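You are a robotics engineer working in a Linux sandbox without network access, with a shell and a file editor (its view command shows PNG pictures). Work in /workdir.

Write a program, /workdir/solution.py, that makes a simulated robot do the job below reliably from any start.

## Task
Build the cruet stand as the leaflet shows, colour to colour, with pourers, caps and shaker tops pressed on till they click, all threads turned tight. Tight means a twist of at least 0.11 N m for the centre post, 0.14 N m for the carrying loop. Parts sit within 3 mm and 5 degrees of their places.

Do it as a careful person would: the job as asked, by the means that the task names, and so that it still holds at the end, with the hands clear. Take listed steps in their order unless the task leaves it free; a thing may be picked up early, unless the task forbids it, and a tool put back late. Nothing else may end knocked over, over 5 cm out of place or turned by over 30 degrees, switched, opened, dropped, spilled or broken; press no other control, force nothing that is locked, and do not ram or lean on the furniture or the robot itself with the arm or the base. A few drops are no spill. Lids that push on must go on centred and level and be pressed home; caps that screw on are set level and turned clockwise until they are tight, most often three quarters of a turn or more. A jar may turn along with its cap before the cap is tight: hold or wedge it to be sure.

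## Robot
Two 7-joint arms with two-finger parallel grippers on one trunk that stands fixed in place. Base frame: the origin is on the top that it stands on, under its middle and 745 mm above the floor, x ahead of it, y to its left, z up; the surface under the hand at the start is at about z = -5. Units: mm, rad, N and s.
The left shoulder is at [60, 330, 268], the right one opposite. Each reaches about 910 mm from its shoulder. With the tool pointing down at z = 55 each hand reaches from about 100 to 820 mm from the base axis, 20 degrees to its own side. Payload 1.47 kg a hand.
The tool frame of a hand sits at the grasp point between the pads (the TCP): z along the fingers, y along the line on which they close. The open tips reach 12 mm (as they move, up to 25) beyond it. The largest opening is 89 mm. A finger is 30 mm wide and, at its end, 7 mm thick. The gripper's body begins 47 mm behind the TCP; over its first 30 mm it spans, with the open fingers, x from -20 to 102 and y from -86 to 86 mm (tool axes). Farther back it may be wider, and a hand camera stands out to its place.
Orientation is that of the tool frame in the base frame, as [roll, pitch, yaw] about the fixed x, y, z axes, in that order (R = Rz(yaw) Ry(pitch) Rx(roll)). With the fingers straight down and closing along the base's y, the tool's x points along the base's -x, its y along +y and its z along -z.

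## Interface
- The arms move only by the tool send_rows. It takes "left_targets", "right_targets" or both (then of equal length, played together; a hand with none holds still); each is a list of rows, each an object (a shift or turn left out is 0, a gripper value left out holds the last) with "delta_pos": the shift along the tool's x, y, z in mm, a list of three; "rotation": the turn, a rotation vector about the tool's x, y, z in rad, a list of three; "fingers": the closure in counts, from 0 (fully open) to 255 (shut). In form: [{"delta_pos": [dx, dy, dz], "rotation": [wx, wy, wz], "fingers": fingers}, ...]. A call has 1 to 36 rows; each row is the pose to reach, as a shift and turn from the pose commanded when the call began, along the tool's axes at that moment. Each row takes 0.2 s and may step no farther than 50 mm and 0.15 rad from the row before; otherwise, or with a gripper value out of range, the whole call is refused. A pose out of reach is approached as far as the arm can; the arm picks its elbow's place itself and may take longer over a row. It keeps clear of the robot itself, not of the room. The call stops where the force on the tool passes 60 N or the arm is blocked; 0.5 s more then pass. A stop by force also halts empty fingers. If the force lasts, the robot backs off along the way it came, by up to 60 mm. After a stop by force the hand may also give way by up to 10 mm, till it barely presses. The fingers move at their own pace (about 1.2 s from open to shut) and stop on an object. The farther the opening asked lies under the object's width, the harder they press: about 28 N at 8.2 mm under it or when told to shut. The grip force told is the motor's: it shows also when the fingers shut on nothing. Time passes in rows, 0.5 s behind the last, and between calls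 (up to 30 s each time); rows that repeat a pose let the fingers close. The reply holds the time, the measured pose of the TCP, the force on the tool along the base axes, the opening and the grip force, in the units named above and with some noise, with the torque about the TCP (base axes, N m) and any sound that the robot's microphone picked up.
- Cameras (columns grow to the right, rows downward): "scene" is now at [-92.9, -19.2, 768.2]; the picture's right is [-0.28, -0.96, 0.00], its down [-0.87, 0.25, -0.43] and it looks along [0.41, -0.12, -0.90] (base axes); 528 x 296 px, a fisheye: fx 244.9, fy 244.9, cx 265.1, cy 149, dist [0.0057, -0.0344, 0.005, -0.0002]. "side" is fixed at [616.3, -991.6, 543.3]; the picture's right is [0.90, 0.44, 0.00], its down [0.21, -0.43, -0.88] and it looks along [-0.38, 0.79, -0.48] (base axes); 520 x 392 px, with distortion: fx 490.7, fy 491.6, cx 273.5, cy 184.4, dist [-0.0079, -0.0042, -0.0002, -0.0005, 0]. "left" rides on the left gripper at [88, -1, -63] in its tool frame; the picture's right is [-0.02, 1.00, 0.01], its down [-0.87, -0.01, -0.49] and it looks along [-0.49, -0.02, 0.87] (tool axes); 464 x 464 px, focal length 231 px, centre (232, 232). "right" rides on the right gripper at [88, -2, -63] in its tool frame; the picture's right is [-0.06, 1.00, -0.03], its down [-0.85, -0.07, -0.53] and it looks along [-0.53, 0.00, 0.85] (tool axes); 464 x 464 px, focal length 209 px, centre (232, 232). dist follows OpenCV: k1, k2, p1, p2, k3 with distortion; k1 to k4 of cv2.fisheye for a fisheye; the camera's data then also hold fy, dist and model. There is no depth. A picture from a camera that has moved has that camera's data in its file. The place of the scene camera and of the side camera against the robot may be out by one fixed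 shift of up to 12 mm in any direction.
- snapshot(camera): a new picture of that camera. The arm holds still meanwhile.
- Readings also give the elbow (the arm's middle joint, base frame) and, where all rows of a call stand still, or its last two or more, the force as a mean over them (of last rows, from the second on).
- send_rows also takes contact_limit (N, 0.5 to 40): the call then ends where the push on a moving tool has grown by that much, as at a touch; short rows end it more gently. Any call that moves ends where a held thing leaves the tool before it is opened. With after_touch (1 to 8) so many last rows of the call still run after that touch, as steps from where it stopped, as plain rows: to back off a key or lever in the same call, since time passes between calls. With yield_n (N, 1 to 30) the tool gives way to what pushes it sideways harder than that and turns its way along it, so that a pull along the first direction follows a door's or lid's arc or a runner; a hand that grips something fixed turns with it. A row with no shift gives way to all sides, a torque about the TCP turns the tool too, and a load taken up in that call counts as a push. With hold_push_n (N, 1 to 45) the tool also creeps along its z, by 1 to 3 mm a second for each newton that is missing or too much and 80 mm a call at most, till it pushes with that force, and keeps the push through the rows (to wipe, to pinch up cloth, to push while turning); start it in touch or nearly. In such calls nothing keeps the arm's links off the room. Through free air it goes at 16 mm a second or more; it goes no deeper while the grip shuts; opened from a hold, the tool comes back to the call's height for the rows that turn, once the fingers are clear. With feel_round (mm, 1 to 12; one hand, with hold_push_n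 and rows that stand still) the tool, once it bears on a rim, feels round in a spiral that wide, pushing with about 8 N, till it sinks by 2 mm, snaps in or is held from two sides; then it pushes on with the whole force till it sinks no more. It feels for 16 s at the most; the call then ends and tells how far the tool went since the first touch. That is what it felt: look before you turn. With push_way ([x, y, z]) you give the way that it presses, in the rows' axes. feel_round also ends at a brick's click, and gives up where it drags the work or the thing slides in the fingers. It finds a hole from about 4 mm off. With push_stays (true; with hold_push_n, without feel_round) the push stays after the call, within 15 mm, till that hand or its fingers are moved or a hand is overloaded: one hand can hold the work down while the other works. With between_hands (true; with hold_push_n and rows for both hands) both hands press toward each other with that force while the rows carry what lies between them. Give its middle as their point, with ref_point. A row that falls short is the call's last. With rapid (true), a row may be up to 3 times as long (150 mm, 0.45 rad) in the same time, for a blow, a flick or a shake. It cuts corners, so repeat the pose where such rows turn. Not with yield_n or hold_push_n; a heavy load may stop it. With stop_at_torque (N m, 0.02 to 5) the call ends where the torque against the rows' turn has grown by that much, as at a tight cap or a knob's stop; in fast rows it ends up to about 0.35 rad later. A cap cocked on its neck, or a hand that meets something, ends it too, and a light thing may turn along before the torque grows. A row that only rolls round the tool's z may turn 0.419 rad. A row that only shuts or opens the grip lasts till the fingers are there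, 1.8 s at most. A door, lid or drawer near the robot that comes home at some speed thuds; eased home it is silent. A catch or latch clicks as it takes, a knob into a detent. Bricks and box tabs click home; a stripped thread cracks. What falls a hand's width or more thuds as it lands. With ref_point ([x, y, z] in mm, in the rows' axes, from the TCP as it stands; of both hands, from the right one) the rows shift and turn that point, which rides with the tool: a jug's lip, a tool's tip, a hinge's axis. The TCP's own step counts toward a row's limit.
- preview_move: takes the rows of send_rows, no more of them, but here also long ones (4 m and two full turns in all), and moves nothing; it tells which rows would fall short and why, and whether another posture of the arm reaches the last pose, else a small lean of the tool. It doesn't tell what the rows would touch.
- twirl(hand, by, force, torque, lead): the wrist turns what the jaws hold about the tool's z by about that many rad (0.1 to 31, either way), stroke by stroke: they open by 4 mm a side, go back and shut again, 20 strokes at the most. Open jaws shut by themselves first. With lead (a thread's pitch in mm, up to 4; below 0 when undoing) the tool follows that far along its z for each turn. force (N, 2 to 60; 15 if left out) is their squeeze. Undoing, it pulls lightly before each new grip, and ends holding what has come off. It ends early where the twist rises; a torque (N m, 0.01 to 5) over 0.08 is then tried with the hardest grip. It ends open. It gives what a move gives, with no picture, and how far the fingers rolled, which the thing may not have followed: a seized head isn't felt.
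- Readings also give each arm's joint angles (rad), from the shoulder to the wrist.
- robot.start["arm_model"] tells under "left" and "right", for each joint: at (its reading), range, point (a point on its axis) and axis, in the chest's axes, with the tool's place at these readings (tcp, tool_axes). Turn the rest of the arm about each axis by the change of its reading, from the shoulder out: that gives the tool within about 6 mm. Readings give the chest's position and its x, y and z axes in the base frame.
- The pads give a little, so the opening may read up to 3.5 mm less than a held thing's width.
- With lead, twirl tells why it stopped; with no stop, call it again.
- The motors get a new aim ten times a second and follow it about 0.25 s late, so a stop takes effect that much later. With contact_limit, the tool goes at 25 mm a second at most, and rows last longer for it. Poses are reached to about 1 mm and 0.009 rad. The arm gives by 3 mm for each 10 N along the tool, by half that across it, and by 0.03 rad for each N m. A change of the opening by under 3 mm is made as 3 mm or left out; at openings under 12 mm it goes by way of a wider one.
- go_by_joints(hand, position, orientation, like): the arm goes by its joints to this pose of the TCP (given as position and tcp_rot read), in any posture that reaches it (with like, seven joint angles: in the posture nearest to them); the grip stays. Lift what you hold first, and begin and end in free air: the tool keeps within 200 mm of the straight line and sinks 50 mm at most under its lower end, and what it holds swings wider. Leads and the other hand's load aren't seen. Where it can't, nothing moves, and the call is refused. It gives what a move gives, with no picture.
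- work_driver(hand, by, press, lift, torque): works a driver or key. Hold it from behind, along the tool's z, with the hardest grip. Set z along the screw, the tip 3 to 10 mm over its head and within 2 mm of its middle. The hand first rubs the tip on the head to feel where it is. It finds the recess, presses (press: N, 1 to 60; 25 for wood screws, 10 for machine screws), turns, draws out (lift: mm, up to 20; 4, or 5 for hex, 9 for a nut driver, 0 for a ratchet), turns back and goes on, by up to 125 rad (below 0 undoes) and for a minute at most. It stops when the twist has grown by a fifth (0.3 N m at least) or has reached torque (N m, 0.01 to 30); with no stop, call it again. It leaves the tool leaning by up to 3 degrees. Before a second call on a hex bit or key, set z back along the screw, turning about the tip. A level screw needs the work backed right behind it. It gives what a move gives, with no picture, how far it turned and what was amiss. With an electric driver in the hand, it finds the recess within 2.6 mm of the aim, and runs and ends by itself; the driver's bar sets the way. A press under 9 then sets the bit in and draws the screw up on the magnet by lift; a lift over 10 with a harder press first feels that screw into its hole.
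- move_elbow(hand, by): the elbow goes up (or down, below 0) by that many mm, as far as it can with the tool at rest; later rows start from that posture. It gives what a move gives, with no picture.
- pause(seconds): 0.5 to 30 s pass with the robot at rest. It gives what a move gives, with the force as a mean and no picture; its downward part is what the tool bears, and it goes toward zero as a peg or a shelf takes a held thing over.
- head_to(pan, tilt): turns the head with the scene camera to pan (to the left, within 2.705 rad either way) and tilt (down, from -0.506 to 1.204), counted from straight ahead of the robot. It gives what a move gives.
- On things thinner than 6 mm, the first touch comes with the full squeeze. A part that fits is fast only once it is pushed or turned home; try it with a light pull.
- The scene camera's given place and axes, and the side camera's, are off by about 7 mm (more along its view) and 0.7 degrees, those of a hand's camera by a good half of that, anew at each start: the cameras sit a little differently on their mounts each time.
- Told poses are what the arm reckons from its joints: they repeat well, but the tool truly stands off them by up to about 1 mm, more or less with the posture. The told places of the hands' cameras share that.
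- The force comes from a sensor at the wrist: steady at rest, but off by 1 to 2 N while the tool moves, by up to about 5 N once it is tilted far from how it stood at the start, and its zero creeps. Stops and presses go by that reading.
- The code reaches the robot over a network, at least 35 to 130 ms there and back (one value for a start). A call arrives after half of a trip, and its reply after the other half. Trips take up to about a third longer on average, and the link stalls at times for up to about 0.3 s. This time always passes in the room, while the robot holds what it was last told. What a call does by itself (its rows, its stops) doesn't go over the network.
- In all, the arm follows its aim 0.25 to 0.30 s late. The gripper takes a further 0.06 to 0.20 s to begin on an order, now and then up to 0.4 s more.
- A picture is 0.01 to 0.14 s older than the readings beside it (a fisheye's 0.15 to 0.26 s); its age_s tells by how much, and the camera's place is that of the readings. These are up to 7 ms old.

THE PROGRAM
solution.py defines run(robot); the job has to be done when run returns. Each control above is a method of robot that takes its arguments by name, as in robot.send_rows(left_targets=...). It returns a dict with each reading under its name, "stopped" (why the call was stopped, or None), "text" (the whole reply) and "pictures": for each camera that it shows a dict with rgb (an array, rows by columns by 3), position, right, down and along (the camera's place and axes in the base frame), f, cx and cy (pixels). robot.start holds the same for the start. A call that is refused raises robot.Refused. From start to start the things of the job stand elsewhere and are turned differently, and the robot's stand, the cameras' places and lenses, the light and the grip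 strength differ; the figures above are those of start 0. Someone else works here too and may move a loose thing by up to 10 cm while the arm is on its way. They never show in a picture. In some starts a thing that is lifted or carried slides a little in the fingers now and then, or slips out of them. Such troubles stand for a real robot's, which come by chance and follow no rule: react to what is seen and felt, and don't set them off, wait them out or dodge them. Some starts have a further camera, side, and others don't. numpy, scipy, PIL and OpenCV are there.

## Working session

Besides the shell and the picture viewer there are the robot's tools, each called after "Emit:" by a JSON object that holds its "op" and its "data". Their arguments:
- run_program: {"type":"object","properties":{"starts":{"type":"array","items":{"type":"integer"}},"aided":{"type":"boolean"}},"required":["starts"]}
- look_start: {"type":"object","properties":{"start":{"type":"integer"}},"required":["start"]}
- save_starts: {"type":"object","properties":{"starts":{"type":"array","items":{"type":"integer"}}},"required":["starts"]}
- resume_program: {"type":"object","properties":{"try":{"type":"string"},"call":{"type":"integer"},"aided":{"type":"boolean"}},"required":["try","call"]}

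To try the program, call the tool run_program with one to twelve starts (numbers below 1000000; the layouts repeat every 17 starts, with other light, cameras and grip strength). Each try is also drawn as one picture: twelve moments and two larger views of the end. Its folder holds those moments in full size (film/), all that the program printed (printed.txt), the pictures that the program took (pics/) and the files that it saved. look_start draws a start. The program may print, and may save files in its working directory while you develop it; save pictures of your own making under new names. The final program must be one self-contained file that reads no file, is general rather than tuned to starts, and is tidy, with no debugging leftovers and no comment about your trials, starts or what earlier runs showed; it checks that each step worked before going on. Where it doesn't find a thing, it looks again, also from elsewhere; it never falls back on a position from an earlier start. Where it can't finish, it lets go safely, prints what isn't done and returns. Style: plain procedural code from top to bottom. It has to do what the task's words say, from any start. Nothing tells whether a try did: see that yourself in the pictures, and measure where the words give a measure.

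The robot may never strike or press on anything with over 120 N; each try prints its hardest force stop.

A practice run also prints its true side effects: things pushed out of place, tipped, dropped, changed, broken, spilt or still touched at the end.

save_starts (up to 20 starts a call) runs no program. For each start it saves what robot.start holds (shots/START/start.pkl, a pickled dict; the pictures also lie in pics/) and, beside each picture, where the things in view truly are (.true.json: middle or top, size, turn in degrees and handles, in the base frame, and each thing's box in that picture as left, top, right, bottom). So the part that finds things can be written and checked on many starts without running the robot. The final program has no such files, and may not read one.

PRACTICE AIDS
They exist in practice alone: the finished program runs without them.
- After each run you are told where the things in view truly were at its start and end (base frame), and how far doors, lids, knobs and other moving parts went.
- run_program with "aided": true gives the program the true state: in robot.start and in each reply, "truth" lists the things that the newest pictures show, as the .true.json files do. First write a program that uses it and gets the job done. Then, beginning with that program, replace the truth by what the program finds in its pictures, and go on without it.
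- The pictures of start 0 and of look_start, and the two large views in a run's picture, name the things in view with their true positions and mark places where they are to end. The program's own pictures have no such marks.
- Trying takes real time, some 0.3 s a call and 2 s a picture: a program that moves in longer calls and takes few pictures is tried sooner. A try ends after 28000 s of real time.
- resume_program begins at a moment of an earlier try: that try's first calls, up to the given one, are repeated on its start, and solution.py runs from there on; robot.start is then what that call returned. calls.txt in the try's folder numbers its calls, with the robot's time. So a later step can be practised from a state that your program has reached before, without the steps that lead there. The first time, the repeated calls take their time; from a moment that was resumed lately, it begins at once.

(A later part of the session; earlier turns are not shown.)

```bash
cd /workdir && wc -l dev/p*.py && cat dev/p7_grip.py
```

```text
   44 dev/p1_head.py
  372 dev/p2_arm.py
   77 dev/p3_eye.py
  111 dev/p4_shape.py
  264 dev/p5_parts.py
  203 dev/p6_survey.py
  395 dev/p7_grip.py
  351 dev/p8_job.py
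  115 dev/p9_run.py
 1932 total


# ---------------------------------------------------------------- planning a grip

# For each kind: the height at which it is taken, its width there, how far the tips go past that point,
# and the tool's leans against its axis (degrees; below 0 the camera's side is lowered) with their costs.
SMALL_LEANS = {0: 0, -20: 0, -29: 1.5, -35: 0.5, -45: 0, -60: 0.7, -75: 2.5, 60: 2, 75: 2.5, 90: 4}
BOTTLE_LEANS = {-20: 0, -30: 0.3, -45: 1, -60: 3, 45: 2, 60: 3, 75: 4, 85: 5}
GRIPS = dict(post=(106, 12, 20, {0: 0, -45: 5, -60: 5, -75: 5, 75: 6}), plate=(2, 29.2, 6.5, {0: 0, -10: 3}),
             sleeve=(72, 23, 14, {0: 0, -20: 0.7, 20: 0.7, -45: 3, -60: 4, -75: 5, 75: 6}),
             loop=(10, 26, 3.5, {-45: 0.3, -52: 0, -60: 0, -68: 1.5, -76: 4}),
             cruet=(64, 39.4, 13, BOTTLE_LEANS), shaker=(57, 40, 12, BOTTLE_LEANS),
             pourer=(17, 24.6, 8, SMALL_LEANS), cap=(16, 19, 7, SMALL_LEANS), top=(7, 42.6, 6, {-15: 0, -20: 0.5, -27: 2, -45: 6}))
RING_GRIP = (34.5, 41, 9, {0: 0, -20: 1})


def grip_for(name):
    """A part that lies is taken less deep. A loop that stands is taken by its ring, as the ground leaves no room beside its hub."""
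    height, width, depth, leans = GRIPS[kind_of(name)]
    if W['parts'][name]['R'][2, 2] < 0.7:
        return height, width, min(depth, 0.4 * width), leans
    return RING_GRIP if name == 'loop' else GRIPS[kind_of(name)]


def way_back(kind):
    """How far the tool has to stand back from its grip to be clear of the part."""
    height, _, depth, _ = GRIPS[kind]
    return 35 if kind == 'loop' else max(35, KINDS[kind]['height'] - height + depth + 14)


def path_gaps(p, R, width, blocks):
    """The least free space of the fingers and of the rest of the hand on paths (paths x places) of the tool."""
    gap = tool_gaps(p.reshape(-1, 3), np.repeat(R, p.shape[1], 0), hand_balls(width), blocks).reshape(*p.shape[:2], -1).min(1)
    return gap[:, :FINGER_BALLS].min(1), gap[:, FINGER_BALLS:].min(1)


def gap_cost(fingers, body):
    return np.where((fingers > 0.5) & (body > 3), 0.4 * np.maximum(6 - fingers, 0) + 0.2 * np.maximum(15 - body, 0), np.inf)


def reach_cost(hand, p, R, cost, most, coming_from):
    """Adds the arm's cost to those of the cheapest paths; gives the postures at their starts, too."""
    q, total = np.zeros((len(p), 7)), np.full(len(p), np.inf)
    some = np.argsort(cost)[:min(most, np.isfinite(cost).sum())]
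    if len(some):
        q[some], total[some] = find_postures(hand, p[some], np.repeat(R[some, None], p.shape[1], 1), obstacles(), coming_from)
    return q, total + cost


def grips_on(name, skew, any_way):
    """The tool's poses that grip a part as it rests: places, axes, costs and leans; and the width that they grip.

    skew turns the grips about the upright; a quarter turn takes a lying part by its ends. With any_way,
    a lying part may also be taken such that it can't be stood up."""
    kind, part, info = kind_of(name), W['parts'][name], KINDS[kind_of(name)]
    height, width, depth, leans = grip_for(name)
    frame, by_corners = part['R'], kind in SMALL or kind in ('post', 'sleeve') and part['R'][2, 2] < 0.7
    rows = [(part['p'], tool_axes(0), np.inf, 0)]
    if 'period' not in info:
        frame = turn(UP, bearing(frame[:, 2])) @ turn([0, 1, 0], np.arccos(np.clip(frame[2, 2], -1, 1)))
    if skew:
        height, width = info['height'] / 2, np.cos(skew) * width + abs(np.sin(skew)) * (info['height'] if abs(skew) > 1 else 25)
    if frame[2, 2] < -0.7:
        # What stands on its head is taken such that it can be laid on its side.
        height, leans, by_corners = 6.5, {-122: 0, -126: 0, 144: 0, 148: 0}, kind == 'top'
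    elif any_way and frame[2, 2] < 0.7:
        leans = {**leans, -100: 4, 100: 4, -113: 4.5, -125: 5, 125: 5, -135: 5.5}
    for lean, cost in leans.items():
        for spin in np.arange(0, 6.28, info.get('period', np.pi / 12)):
            R = turn(UP, skew) @ frame @ tool_axes(spin, np.radians(lean))
            # The plate is taken through two neighbouring rings; upright, the hand has the hub on its camera's side.
            point = height * UP + (52 if lean else -52) * (kind == 'plate') * heading(spin)
< truncated lines 142-184 >
...y_ends = abs(axis[1]) > 0.8
    height, width = (KINDS[kind]['height'] / 2, KINDS[kind]['height']) if by_ends else grip_for(name)[:2]
    axes = Rot.from_rotvec(np.cross(axis, unit(axis * ([0, 1, 0] if by_ends else [1, 0, 1])))).as_matrix() @ R.T @ part['R']
    if 'period' not in KINDS[kind]:
        axes = axes @ turn(UP, bearing(axes[0 if by_ends else 1]))
    return dict(name=name, p=((part['p'] - p) @ R + height * axis) * [1, 0, 1] - height * axes[:, 2], R=axes, width=width)


def ways_to_put(hand, grip, goals, rise, coming_from):
    """For goals (p, R) of a gripped part: the postures rise above them, and the costs."""
    R = np.array([goal_R @ grip['R'].T for _, goal_R in goals])
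    at = np.array([goal_p for goal_p, _ in goals]) - R @ grip['p']
    p = np.stack([at + rise * UP, at + rise / 2 * UP, at, at - way_back(kind_of(grip['name'])) * R[:, :, 2]], 1)
    fingers, body = path_gaps(p, R, grip['width'] + 8, obstacles([grip['name']]))
    drop = np.array([goal_p[2] - goals[0][0][2] for goal_p, _ in goals])
    q, cost = reach_cost(hand, p, R, gap_cost(fingers, body) + 0.45 * drop, 36, coming_from)
    # A wrist that has to flip over on the way swings the part far round.
    return q, cost + 2 * np.maximum(np.abs(q[:, 4] - coming_from[4]) - 1.5, 0)


def plan_grip(name, first, goals, rise, any_way=False):
    """The cheapest way to take a part such that the same hand, best the one given first, can set it to one of the goals."""
    best = dict(hand=first, cost=np.inf)
    for skew in np.array([0, 1, -1, 4, -4, 2, -2, 3, -3]) * np.pi / 8 if any_way and kind_of(name) in ('pourer', 'cap') else (0,):
        if best['cost'] < 7:
            break
        p, R, width, cost, lean = ways_to_take(name, skew, any_way)
        for hand in (first, other_hand(first)):
            q, total = reach_cost(hand, p, R, cost + 1.0 * (hand != first) + 2 * (skew != 0) + 2 * (abs(skew) > 0.5), 48, joints(hand))
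            for k in sorted((np.argmin(np.where(lean == value, total, np.inf)) for value in set(lean[np.isfinite(total)])), key=total.item):
                if total[k] < best['cost']:
                    whole = total[k] + ways_to_put(hand, seat_in_hand(name, p[k, 2], R[k]), goals, rise, q[k])[1].min()
                    if whole < best['cost']:
                        best = dict(hand=hand, path=p[k], R=R[k], q=q[k], width=width[k], skew=skew, cost=whole)
                        best['note'] = (hand, int(lean[k]), round(float(skew), 1), round(float(cost[k]), 1), round(float(total[k]), 1), round(float(whole), 1))  # DEV
    log('grip', name, best.get('note'), best.get('q'))  # DEV
    return best


def spare_goals(name, rest=0, count=1, most=np.inf):
    """Sets of poses, one for each free spot of the board, in which a part rests and can be taken to its seat for less than most."""
    info, part, found = KINDS[kind_of(name)], W['parts'][name], []
    tilt, height = info['rests'][rest]
    places = on_board(grid([50, 0, BOARD_TOP + height], 130, 400, 25)).reshape(-1, 3)
    room = np.min([block_distance(b, places) + (60 if b['half'][2] < 14 and b['radius'] < 30 else 0)
                   for b in standing_blocks([name]) + ground_blocks()[2:]], axis=0)
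    worth = np.minimum(room, 125) - 0.06 * np.linalg.norm(places - [400, 0, 0], axis=1)
    for _ in range(3):
        place = places[worth.argmax()]
        worth[np.linalg.norm(places - place, axis=1) < 90] = -np.inf
        for yaw in bearing(W['arm'][nearer_hand(place)]['point'][0] - place) + np.array([0, 0.9, -0.9, 1.8, -1.8]):
            if sum(cost < 5 for cost, _ in found) < count:
                R = turn(UP, yaw) @ turn([0, 1, 0], tilt)
                W['parts'][name] = dict(p=place - info['middle'] * R[:, 2], R=R)
                found.append((plan_to_seat(name, nearer_hand(place))['cost'], W['parts'][name]))
    W['parts'][name] = part
    drops, period = (1, 4, 7, 11) if kind_of(name) in SMALL else (1,), info.get('period', np.pi / 12)
    return [[goal for drop in drops for goal in upright_goals(pose['p'] + drop * UP, period, pose['R'])]
            for cost, pose in sorted(found, key=lambda f: f[0])[:count] if cost < most]


def upright_goals(p, period=np.pi / 12, R=np.eye(3)):
    return [(p, R @ turn(UP, yaw)) for yaw in np.arange(0, 6.28, period)]


def seat_goals(name):
    return upright_goals(seat_of(name), np.pi / 3 if name == 'plate' else np.pi / 18, W['base'][1])


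def plan_to_seat(name, hand):
    return plan_grip(name, hand, seat_goals(name), SEATS[kind_of(name)][1])


# ---------------------------------------------------------------- measuring and taking

def fit_part(name, p, R, views, loose=False):
    """Refines a part's pose: (merit, p, R). Unless loose, one that rests on a flat foot or a straight side keeps its tilt."""
    kind = kind_of(name)
    tilt = 0.2 if loose or kind in ('plate', 'pourer', 'loop') else 0.002
    grey = 0.3 if kind in SMALL and colour_of(name) != 'black' else 1.0
    p, R, _ = fit(KINDS[kind]['shape'], p, R, views, [8, 8, 0.6 + 20 * tilt, tilt, tilt, 0.3], grey)
    return merit(name, p, R, views), p, R


def locate(name, middle, views):
    """A part's pose near a point: (merit, p, R). If it doesn't plainly rest on the ground, it may on an edge or on another thing."""
    places = grid(middle, 14, 14, 1.5).reshape(-1, 3)
    best = fit_part(name, *search(name, places, views, 1)[0][1:], views)
    if best[0] < 0.48:
        _, p, R = max((search(name, places, views, 1, lift)[0] for lift in (-8, -4, 0, 4, 8, 14)), key=lambda f: f[0])
        other = fit_part(name, p, R, views, True)
        best = other if other[0] > best[0] + 0.06 else best
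    return best


# For each hollow kind: the radius within which its ends are judged, and how unevenly a closed end is shaded at the most.
HOLLOWS = dict(cap=(5.5, 0.04), top=(16.5, 0.08))


def hole_shows(kind, p, R, views):
    """Over 0 if a hollow part is open at its lower end: an open end is shaded unevenly, a closed one evenly."""
    radius, most = HOLLOWS[kind]
    disc, shifts = (grid([0, 0, 0], half, half, step).reshape(-1, 3) for half, step in ((radius, 0.5), (1.5, 1.5)))
    disc, total = disc[np.linalg.norm(disc, axis=1) < radius], 0
    for view in views:
        for end, sign in ((p, 1), (p + KINDS[kind]['height'] * R[:, 2], -1)):
            facing = -sign * R[:, 2] @ unit(camera(view)[0] - end)
            if facing > 0.25:
                grey = sample(cv2.GaussianBlur(view['rgb'].mean(2), (0, 0), 1), project(view, (disc[:, None] + shifts) @ R.T + end))
                uneven = (grey - (disc + UP) @ np.linalg.lstsq(disc + UP, grey, rcond=None)[0]).std(0) / (grey.mean(0) + 10)
                total += sign * facing ** 2 * np.log(uneven.min() / most + 0.01)
                log('   end', sign, facing, 100 * uneven.min())  # DEV
    return total


def off_cloth(name):
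    """For each cloth that may hang over a part, the level direction in which the part lies open."""
    middle = middle_of(name)
    slopes = [block_distance(b, middle + np.eye(3)) - block_distance(b, middle) for b in W['cloths'] if block_distance(b, middle) < 70]
    return [unit(slope * [1, 1, 0]) for slope in slopes if kind_of(name) in SMALL]


def measure(hand, name):
    """Looks at a part from close by and corrects its pose. False if it isn't where it was."""
    kind, middle, axis = kind_of(name), middle_of(name), W['parts'][name]['R'][:, 2]
    distance = dict(plate=230, post=230, cruet=180, shaker=170, sleeve=160).get(kind, 150)
    sides = [axis, -axis] if kind in HOLLOWS and abs(axis[2]) < 0.7 else []
    sides += [turn(UP, yaw) @ side for side in off_cloth(name) for yaw in (-0.9, 0, 0.9)]
    views = [look(hand, middle, 105, lambda way, R: 25 * (1 - way @ unit(side + 0.6 * UP)), [name]) for side in sides]
    views = [view for view in views if view]
    views = look_round(hand, middle, distance, 2 + (kind in ('post', 'loop', 'cap')) - len(views), [name], views=views)
    if not views:
        return False
    score, p, R = locate(name, middle, views)
    if kind in HOLLOWS and hole_shows(kind, p, R, views) < 0:
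        score, p, R = fit_part(name, p + KINDS[kind]['height'] * R[:, 2], R * [1, -1, -1], views)
    log('measured', name, 0.0, score, 0.0, p, R[:, 2], p + KINDS[kind]['middle'] * R[:, 2] - middle, [v['n'] for v in views])  # DEV
    if score < 0.33:
        return False
    W['parts'][name] = dict(p=p, R=R)
    return True


def find_again(name):
    """Looks for a part that isn't where it was: round that place, under a cloth's rim, then all over the table from several sides."""
    last, tried = ground(middle_of(name) if name in W['parts'] else W['base'][0]), []
    rounds = [(last, 3, 0.4, 0.22)] + [(ground(b['middle']), 5, 1.0, 0.2) for b in W['cloths'] if kind_of(name) in SMALL]
    for spot, count, slant, least in rounds + [(None, 0, 0.0, 0.22), (None, 0, 0.6, 0.17), (None, 0, -0.6, 0.14)]:
        W['parts'].pop(name, None)
        W['unseen'] = [block(last, [0, 0, KINDS[kind_of(name)]['height']], 900)]
        views = look_round(nearer_hand(spot), spot, 240, count, ['cloth'], slant) if count else scan_table(slant)
        W['unseen'] = []
        places = free_places(grid(spot, 150, 150, 3) if count else table_places())
        for score, p, R in search(name, places, without(views, standing_blocks()), 6)[:3] if views else ():
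            log('again', name, slant, score, p)  # DEV
            W['parts'][name] = dict(p=p, R=R)
            if score > (0.37 if any(np.linalg.norm(middle_of(name) - place) < 15 for place in tried) else least):
                tried.append(middle_of(name))
                if measure(nearer_hand(p), name):
                    return True
    W['parts'].pop(name, None)
    return False


def holds(hand):
    return abs(opening(hand) + 1 - W['held'][hand]['width']) < 4.5


def grasp(name, plan):
    """Shuts the fingers on a part as planned. False if it has gone, or if the grip fails."""
    hand, part, (above, _, at, _) = plan['hand'], W['parts'][name], plan['path']
    set_opening(hand, plan['width'])
    W['tried'].append((at, plan['R']))
    if not (park(other_hand(hand)) and travel(hand, plan['q'])):
        return False
    score = match(kind_of(name), grid(middle_of(name), 4, 4, 1).reshape(-1, 3), part['R'], [snap(hand)]).max()
    log('grip', name, plan['note'])  # DEV
    log('still there', name, score)  # DEV
    if score < 0.22 and not off_cloth(name):
        return False
    # The plate's rings are so thin that the tips go down till they touch what it rests on.
    deeper = max(at[2] - tip_reach(plan['width']) - part['p'][2] + 4, 0) if name == 'plate' else 0
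    if feel_to(hand, at - deeper * UP, plan['R'], 5) < 3 + deeper:
        set_opening(hand, 0)
        W['held'][hand] = seat_in_hand(name, *tool_pose(hand))
        if plan['skew'] and 15 < opening(hand) < plan['width'] - 2:
            W['held'][hand]['width'] = opening(hand) + 1
        if holds(hand):
            return True
        del W['held'][hand]
    log('NOTE grip failed', opening(hand), np.linalg.norm(tool_pose(hand)[0] - at))  # DEV
    set_opening(hand, plan['width'] + 4)
    slide(hand, above + max(tool_pose(hand)[0][2] - at[2], 0) * UP, step=20)
    return False


def take(name, plan):
    """Picks a part up as planned. False unless it is then in the hand."""
    hand = plan['hand']
    if not grasp(name, plan):
        return False
    slide(hand, plan['path'][3], step=20)
    if not holds(hand):
        del W['held'][hand]
        draw_off(hand, plan['width'] + 6, way_back(kind_of(name)))
    return hand in W['held']


def check_grip(hand):
    """Looks whether the held part sits in the fingers as it was taken. A little slide downward is allowed for."""
    grip, view, (p, R) = W['held'][hand], snap(hand), tool_pose(hand)
    kind, taken = kind_of(grip['name']), grip.setdefault('taken', grip['p'])
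    middle = taken + KINDS[kind]['middle'] * grip['R'][:, 2]
    # How far off the part is hardly shows, so that is left free.
    down, ray = unit(-R[2] * [1, 0, 1]), unit(middle - CAMERA_AT)
    shifts = grid([4, 0, 0], 8, 8, 0.5).reshape(-1, 3)[:, :2]
    views = [dict(view, place=(view['place'] - p) @ R, axes=R.T @ view['axes'])]
    scores = match(kind, middle + shifts @ [down, ray], grip['R'], views)
    best = max(scores.max(), match(kind, middle + grid([0, 0, 0], 2.5, 2.5, 0.5).reshape(-1, 3)[:, [0, 2, 1]], grip['R'], views).max())
    slid = shifts[np.argmax(scores - 0.002 * (shifts ** 2).sum(1)), 0]
    log('in hand', grip['name'], slid, best)  # DEV
    grip['p'] = taken + slid * down * (slid > 2 and abs(down @ ray) < 0.92)
    return best > 0.23


def held_pose(hand):
    p, R = tool_pose(hand)
    return p + R @ W['held'][hand]['p'], R @ W['held'][hand]['R']


def bring(hand, goals, rise):
    """Carries the held part to rise above the best of the goals. Gives that goal, or None."""
    q, cost = ways_to_put(hand, W['held'][hand], goals, rise, joints(hand))
    for k in np.argsort(cost)[:4]:
        if np.isfinite(cost[k]) and holds(hand) and travel(hand, q[k]) and holds(hand):
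            return goals[k]
    return None


def tool_for(hand, p, R):
    """The tool's pose that puts the held part in a pose."""
    axes = R @ W['held'][hand]['R'].T
    return p - axes @ W['held'][hand]['p'], axes


def draw_off(hand, width, way):
    """Opens the fingers, lifts them off whatever they rest on, and draws them back."""
    set_opening(hand, width)
    p, R = W['aim'][hand]
    slide(hand, p + 3 * UP)
    slide(hand, p + 3 * UP - way * R[:, 2], step=20)


def let_go(hand):
    """Leaves the held part where it is. If it is seen to come along with the fingers, it is set back and they open wider."""
    (p, R), (at, axes) = held_pose(hand), tool_pose(hand)
    grip = W['held'].pop(hand)
    kind = kind_of(grip['name'])
    W['parts'][grip['name']] = dict(p=p, R=R)
    middles = grid(middle_of(grip['name']), 3, 3, 1).reshape(-1, 3)
    for wider in (0, 6, 12):
        if wider:
            feel_to(hand, at, axes, 4)
        draw_off(hand, grip['width'] + dict(cap=14, plate=18).get(kind, 8) + wider, way_back(kind))
        views = [snap(hand)]
        stays, clings = (match(kind, middles + shift, R, views).max() for shift in (0, tool_pose(hand)[0] - at))
        log('NOTE clings' if clings > stays else 'left', kind, stays, clings)  # DEV
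        if clings < max(stays + 0.1, 0.25):
            break


def put_down(hand, goals, rise=30):
    """Sets the held part down at the best of the goals, or else under the hand. One that has slipped out is noted as lost."""
    goal = bring(hand, goals, rise) if goals and holds(hand) else None
    if holds(hand):
        p, R = tool_for(hand, *goal) if goal else (ground(tool_pose(hand)[0]), tool_pose(hand)[1])
        feel_to(hand, p - UP, R, 4, 3.0)
        let_go(hand)
    else:
        p, R = held_pose(hand)
        W['parts'][W['held'].pop(hand)['name']] = dict(p=ground(p), R=np.eye(3), lost=True)
```

```bash
cd /workdir/dev && sed -n 64,112p p7_grip.py; cat t6.py; cat res.sh
```

```text
        # What stands on its head is taken such that it can be laid on its side.
        height, leans, by_corners = 6.5, {-122: 0, -126: 0, 144: 0, 148: 0}, kind == 'top'
    elif any_way and frame[2, 2] < 0.7:
        leans = {**leans, -100: 4, 100: 4, -113: 4.5, -125: 5, 125: 5, -135: 5.5}
    for lean, cost in leans.items():
        for spin in np.arange(0, 6.28, info.get('period', np.pi / 12)):
            R = turn(UP, skew) @ frame @ tool_axes(spin, np.radians(lean))
            # The plate is taken through two neighbouring rings; upright, the hand has the hub on its camera's side.
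            point = height * UP + (52 if lean else -52) * (kind == 'plate') * heading(spin)
            # Pads that lie across a cap have to end above its rim, or they would land on the pourer.
            point += 6.5 * UP * (kind == 'cap' and 55 < abs(lean) < 95 and not skew)
            # A part that lies low is held by the pads' lower corners, and the loop's hub so that they miss its ring.
            aside = 11.5 * np.sign(lean) if kind == 'loop' and abs(lean) > 30 else 14 * R[2, 0] * R[2, 2] * by_corners
            on_pad = [aside, 0, tip_reach(width) - depth]
            if R[2, 2] < -0.45 and abs(R[2, 1]) < 0.55:
                rows.append((part['p'] + frame @ point - R @ on_pad, R, cost + 6 * abs(R[2, 1]), lean))
                if abs(lean) > 90 and height > 50:
                    # A long part that is only to be moved may be taken near its foot, too.
                    rows.append((rows[-1][0] - 36 * frame[:, 2], R, rows[-1][2] + 1, lean))
    return (*(np.array(column) for column in zip(*rows)), width)


def ways_to_take(name, skew, any_way):
    """The grips on a part with the tool's paths (approach, grip, lifted): paths, axes, openings, costs and leans."""
    at, R, cost, lean, width = grips_on(name, skew, any_way)
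    for tried_p, tried_R in W['tried']:
        cost += 5 * (np.linalg.norm(at - tried_p, axis=1) < 20) * np.exp(4 * ((R * tried_R).sum((1, 2)) - 3))
    # By an arm's foot, fingers that are wide open get farther in, and the part is drawn out the way that they came.
    by_foot = min(block_distance(b, middle_of(name)) for b in foot_zones()) < 50
    lift, ways = 10 * UP - 40 * R[:, :, 2] if by_foot else 0 * at + 40 * UP, []
    for play, more in ((12, 0), (7, 1.5), (88 - width, 1))[:2 + by_foot]:
        p = at[:, None] + np.stack([-way_back(kind_of(name)) * R[:, :, 2], -12 * R[:, :, 2], 0 * at, lift], 1)
        low = np.full(len(p), True)
        for _ in range(9):
            low[low] = np.minimum(*(path_gaps(p[low, 2:3], R[low], width + extra, ground_blocks())[0] for extra in (0, play))) < 1.5
            if not low.any():
                break
            p[low] += UP
        for _ in range(6 * by_foot):
            p -= (path_gaps(p[:, 2:3], R, width + play, foot_zones())[0] < 1.5)[:, None, None] * R[:, None, :, 2] * [1, 1, 0]
        short = ((at - p[:, 2]) * R[:, :, 2]).sum(1) / max(grip_for(name)[2], 6)
        fingers = path_gaps(p, R, width + play, standing_blocks([name, 'cloth']) + foot_zones())[0]
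        more += gap_cost(fingers, path_gaps(p, R, width + play, obstacles([name]))[1]) + np.where(low | (short > 0.65), np.inf, 6 * short ** 2)
        ways.append((p, R, np.full(len(p), width + play), cost + more, lean))
    return [np.concatenate(column) for column in zip(*ways)]


def seat_in_hand(name, p, R):
    """How a part sits in the hand once the fingers shut on it in a pose: the pads square it and centre it."""
from off import *
r=Run('038_start140'); k=next(i for i in range(1,len(r.meta)) if 'post' in r.meta[i]['state']['done']); r.state(k)
for h in (0,1,2,3,4,8):
  for xy in ((172,401),(30,150)):
    W['parts']['plate']=dict(p=on_board([*xy,BOARD_TOP+h]),R=np.eye(3))
    print(h,xy,ways_to_take('plate',0,False)[3])
#!/bin/bash
# res.sh RUN SNAP 'python statements': dev build that resumes there; prints the call number
(sed '/^def run(/,$d' p9_run.py; cat devres.py; printf '\n\ndef run(robot):\n    resume(robot, "%s", %s)\n' $1 $2; echo "$3" | sed 's/^/    /') > /tmp/last.py; ./build.sh /tmp/last.py
grep snapshot ../runs/$1/calls.txt | sed -n "$2p"
```

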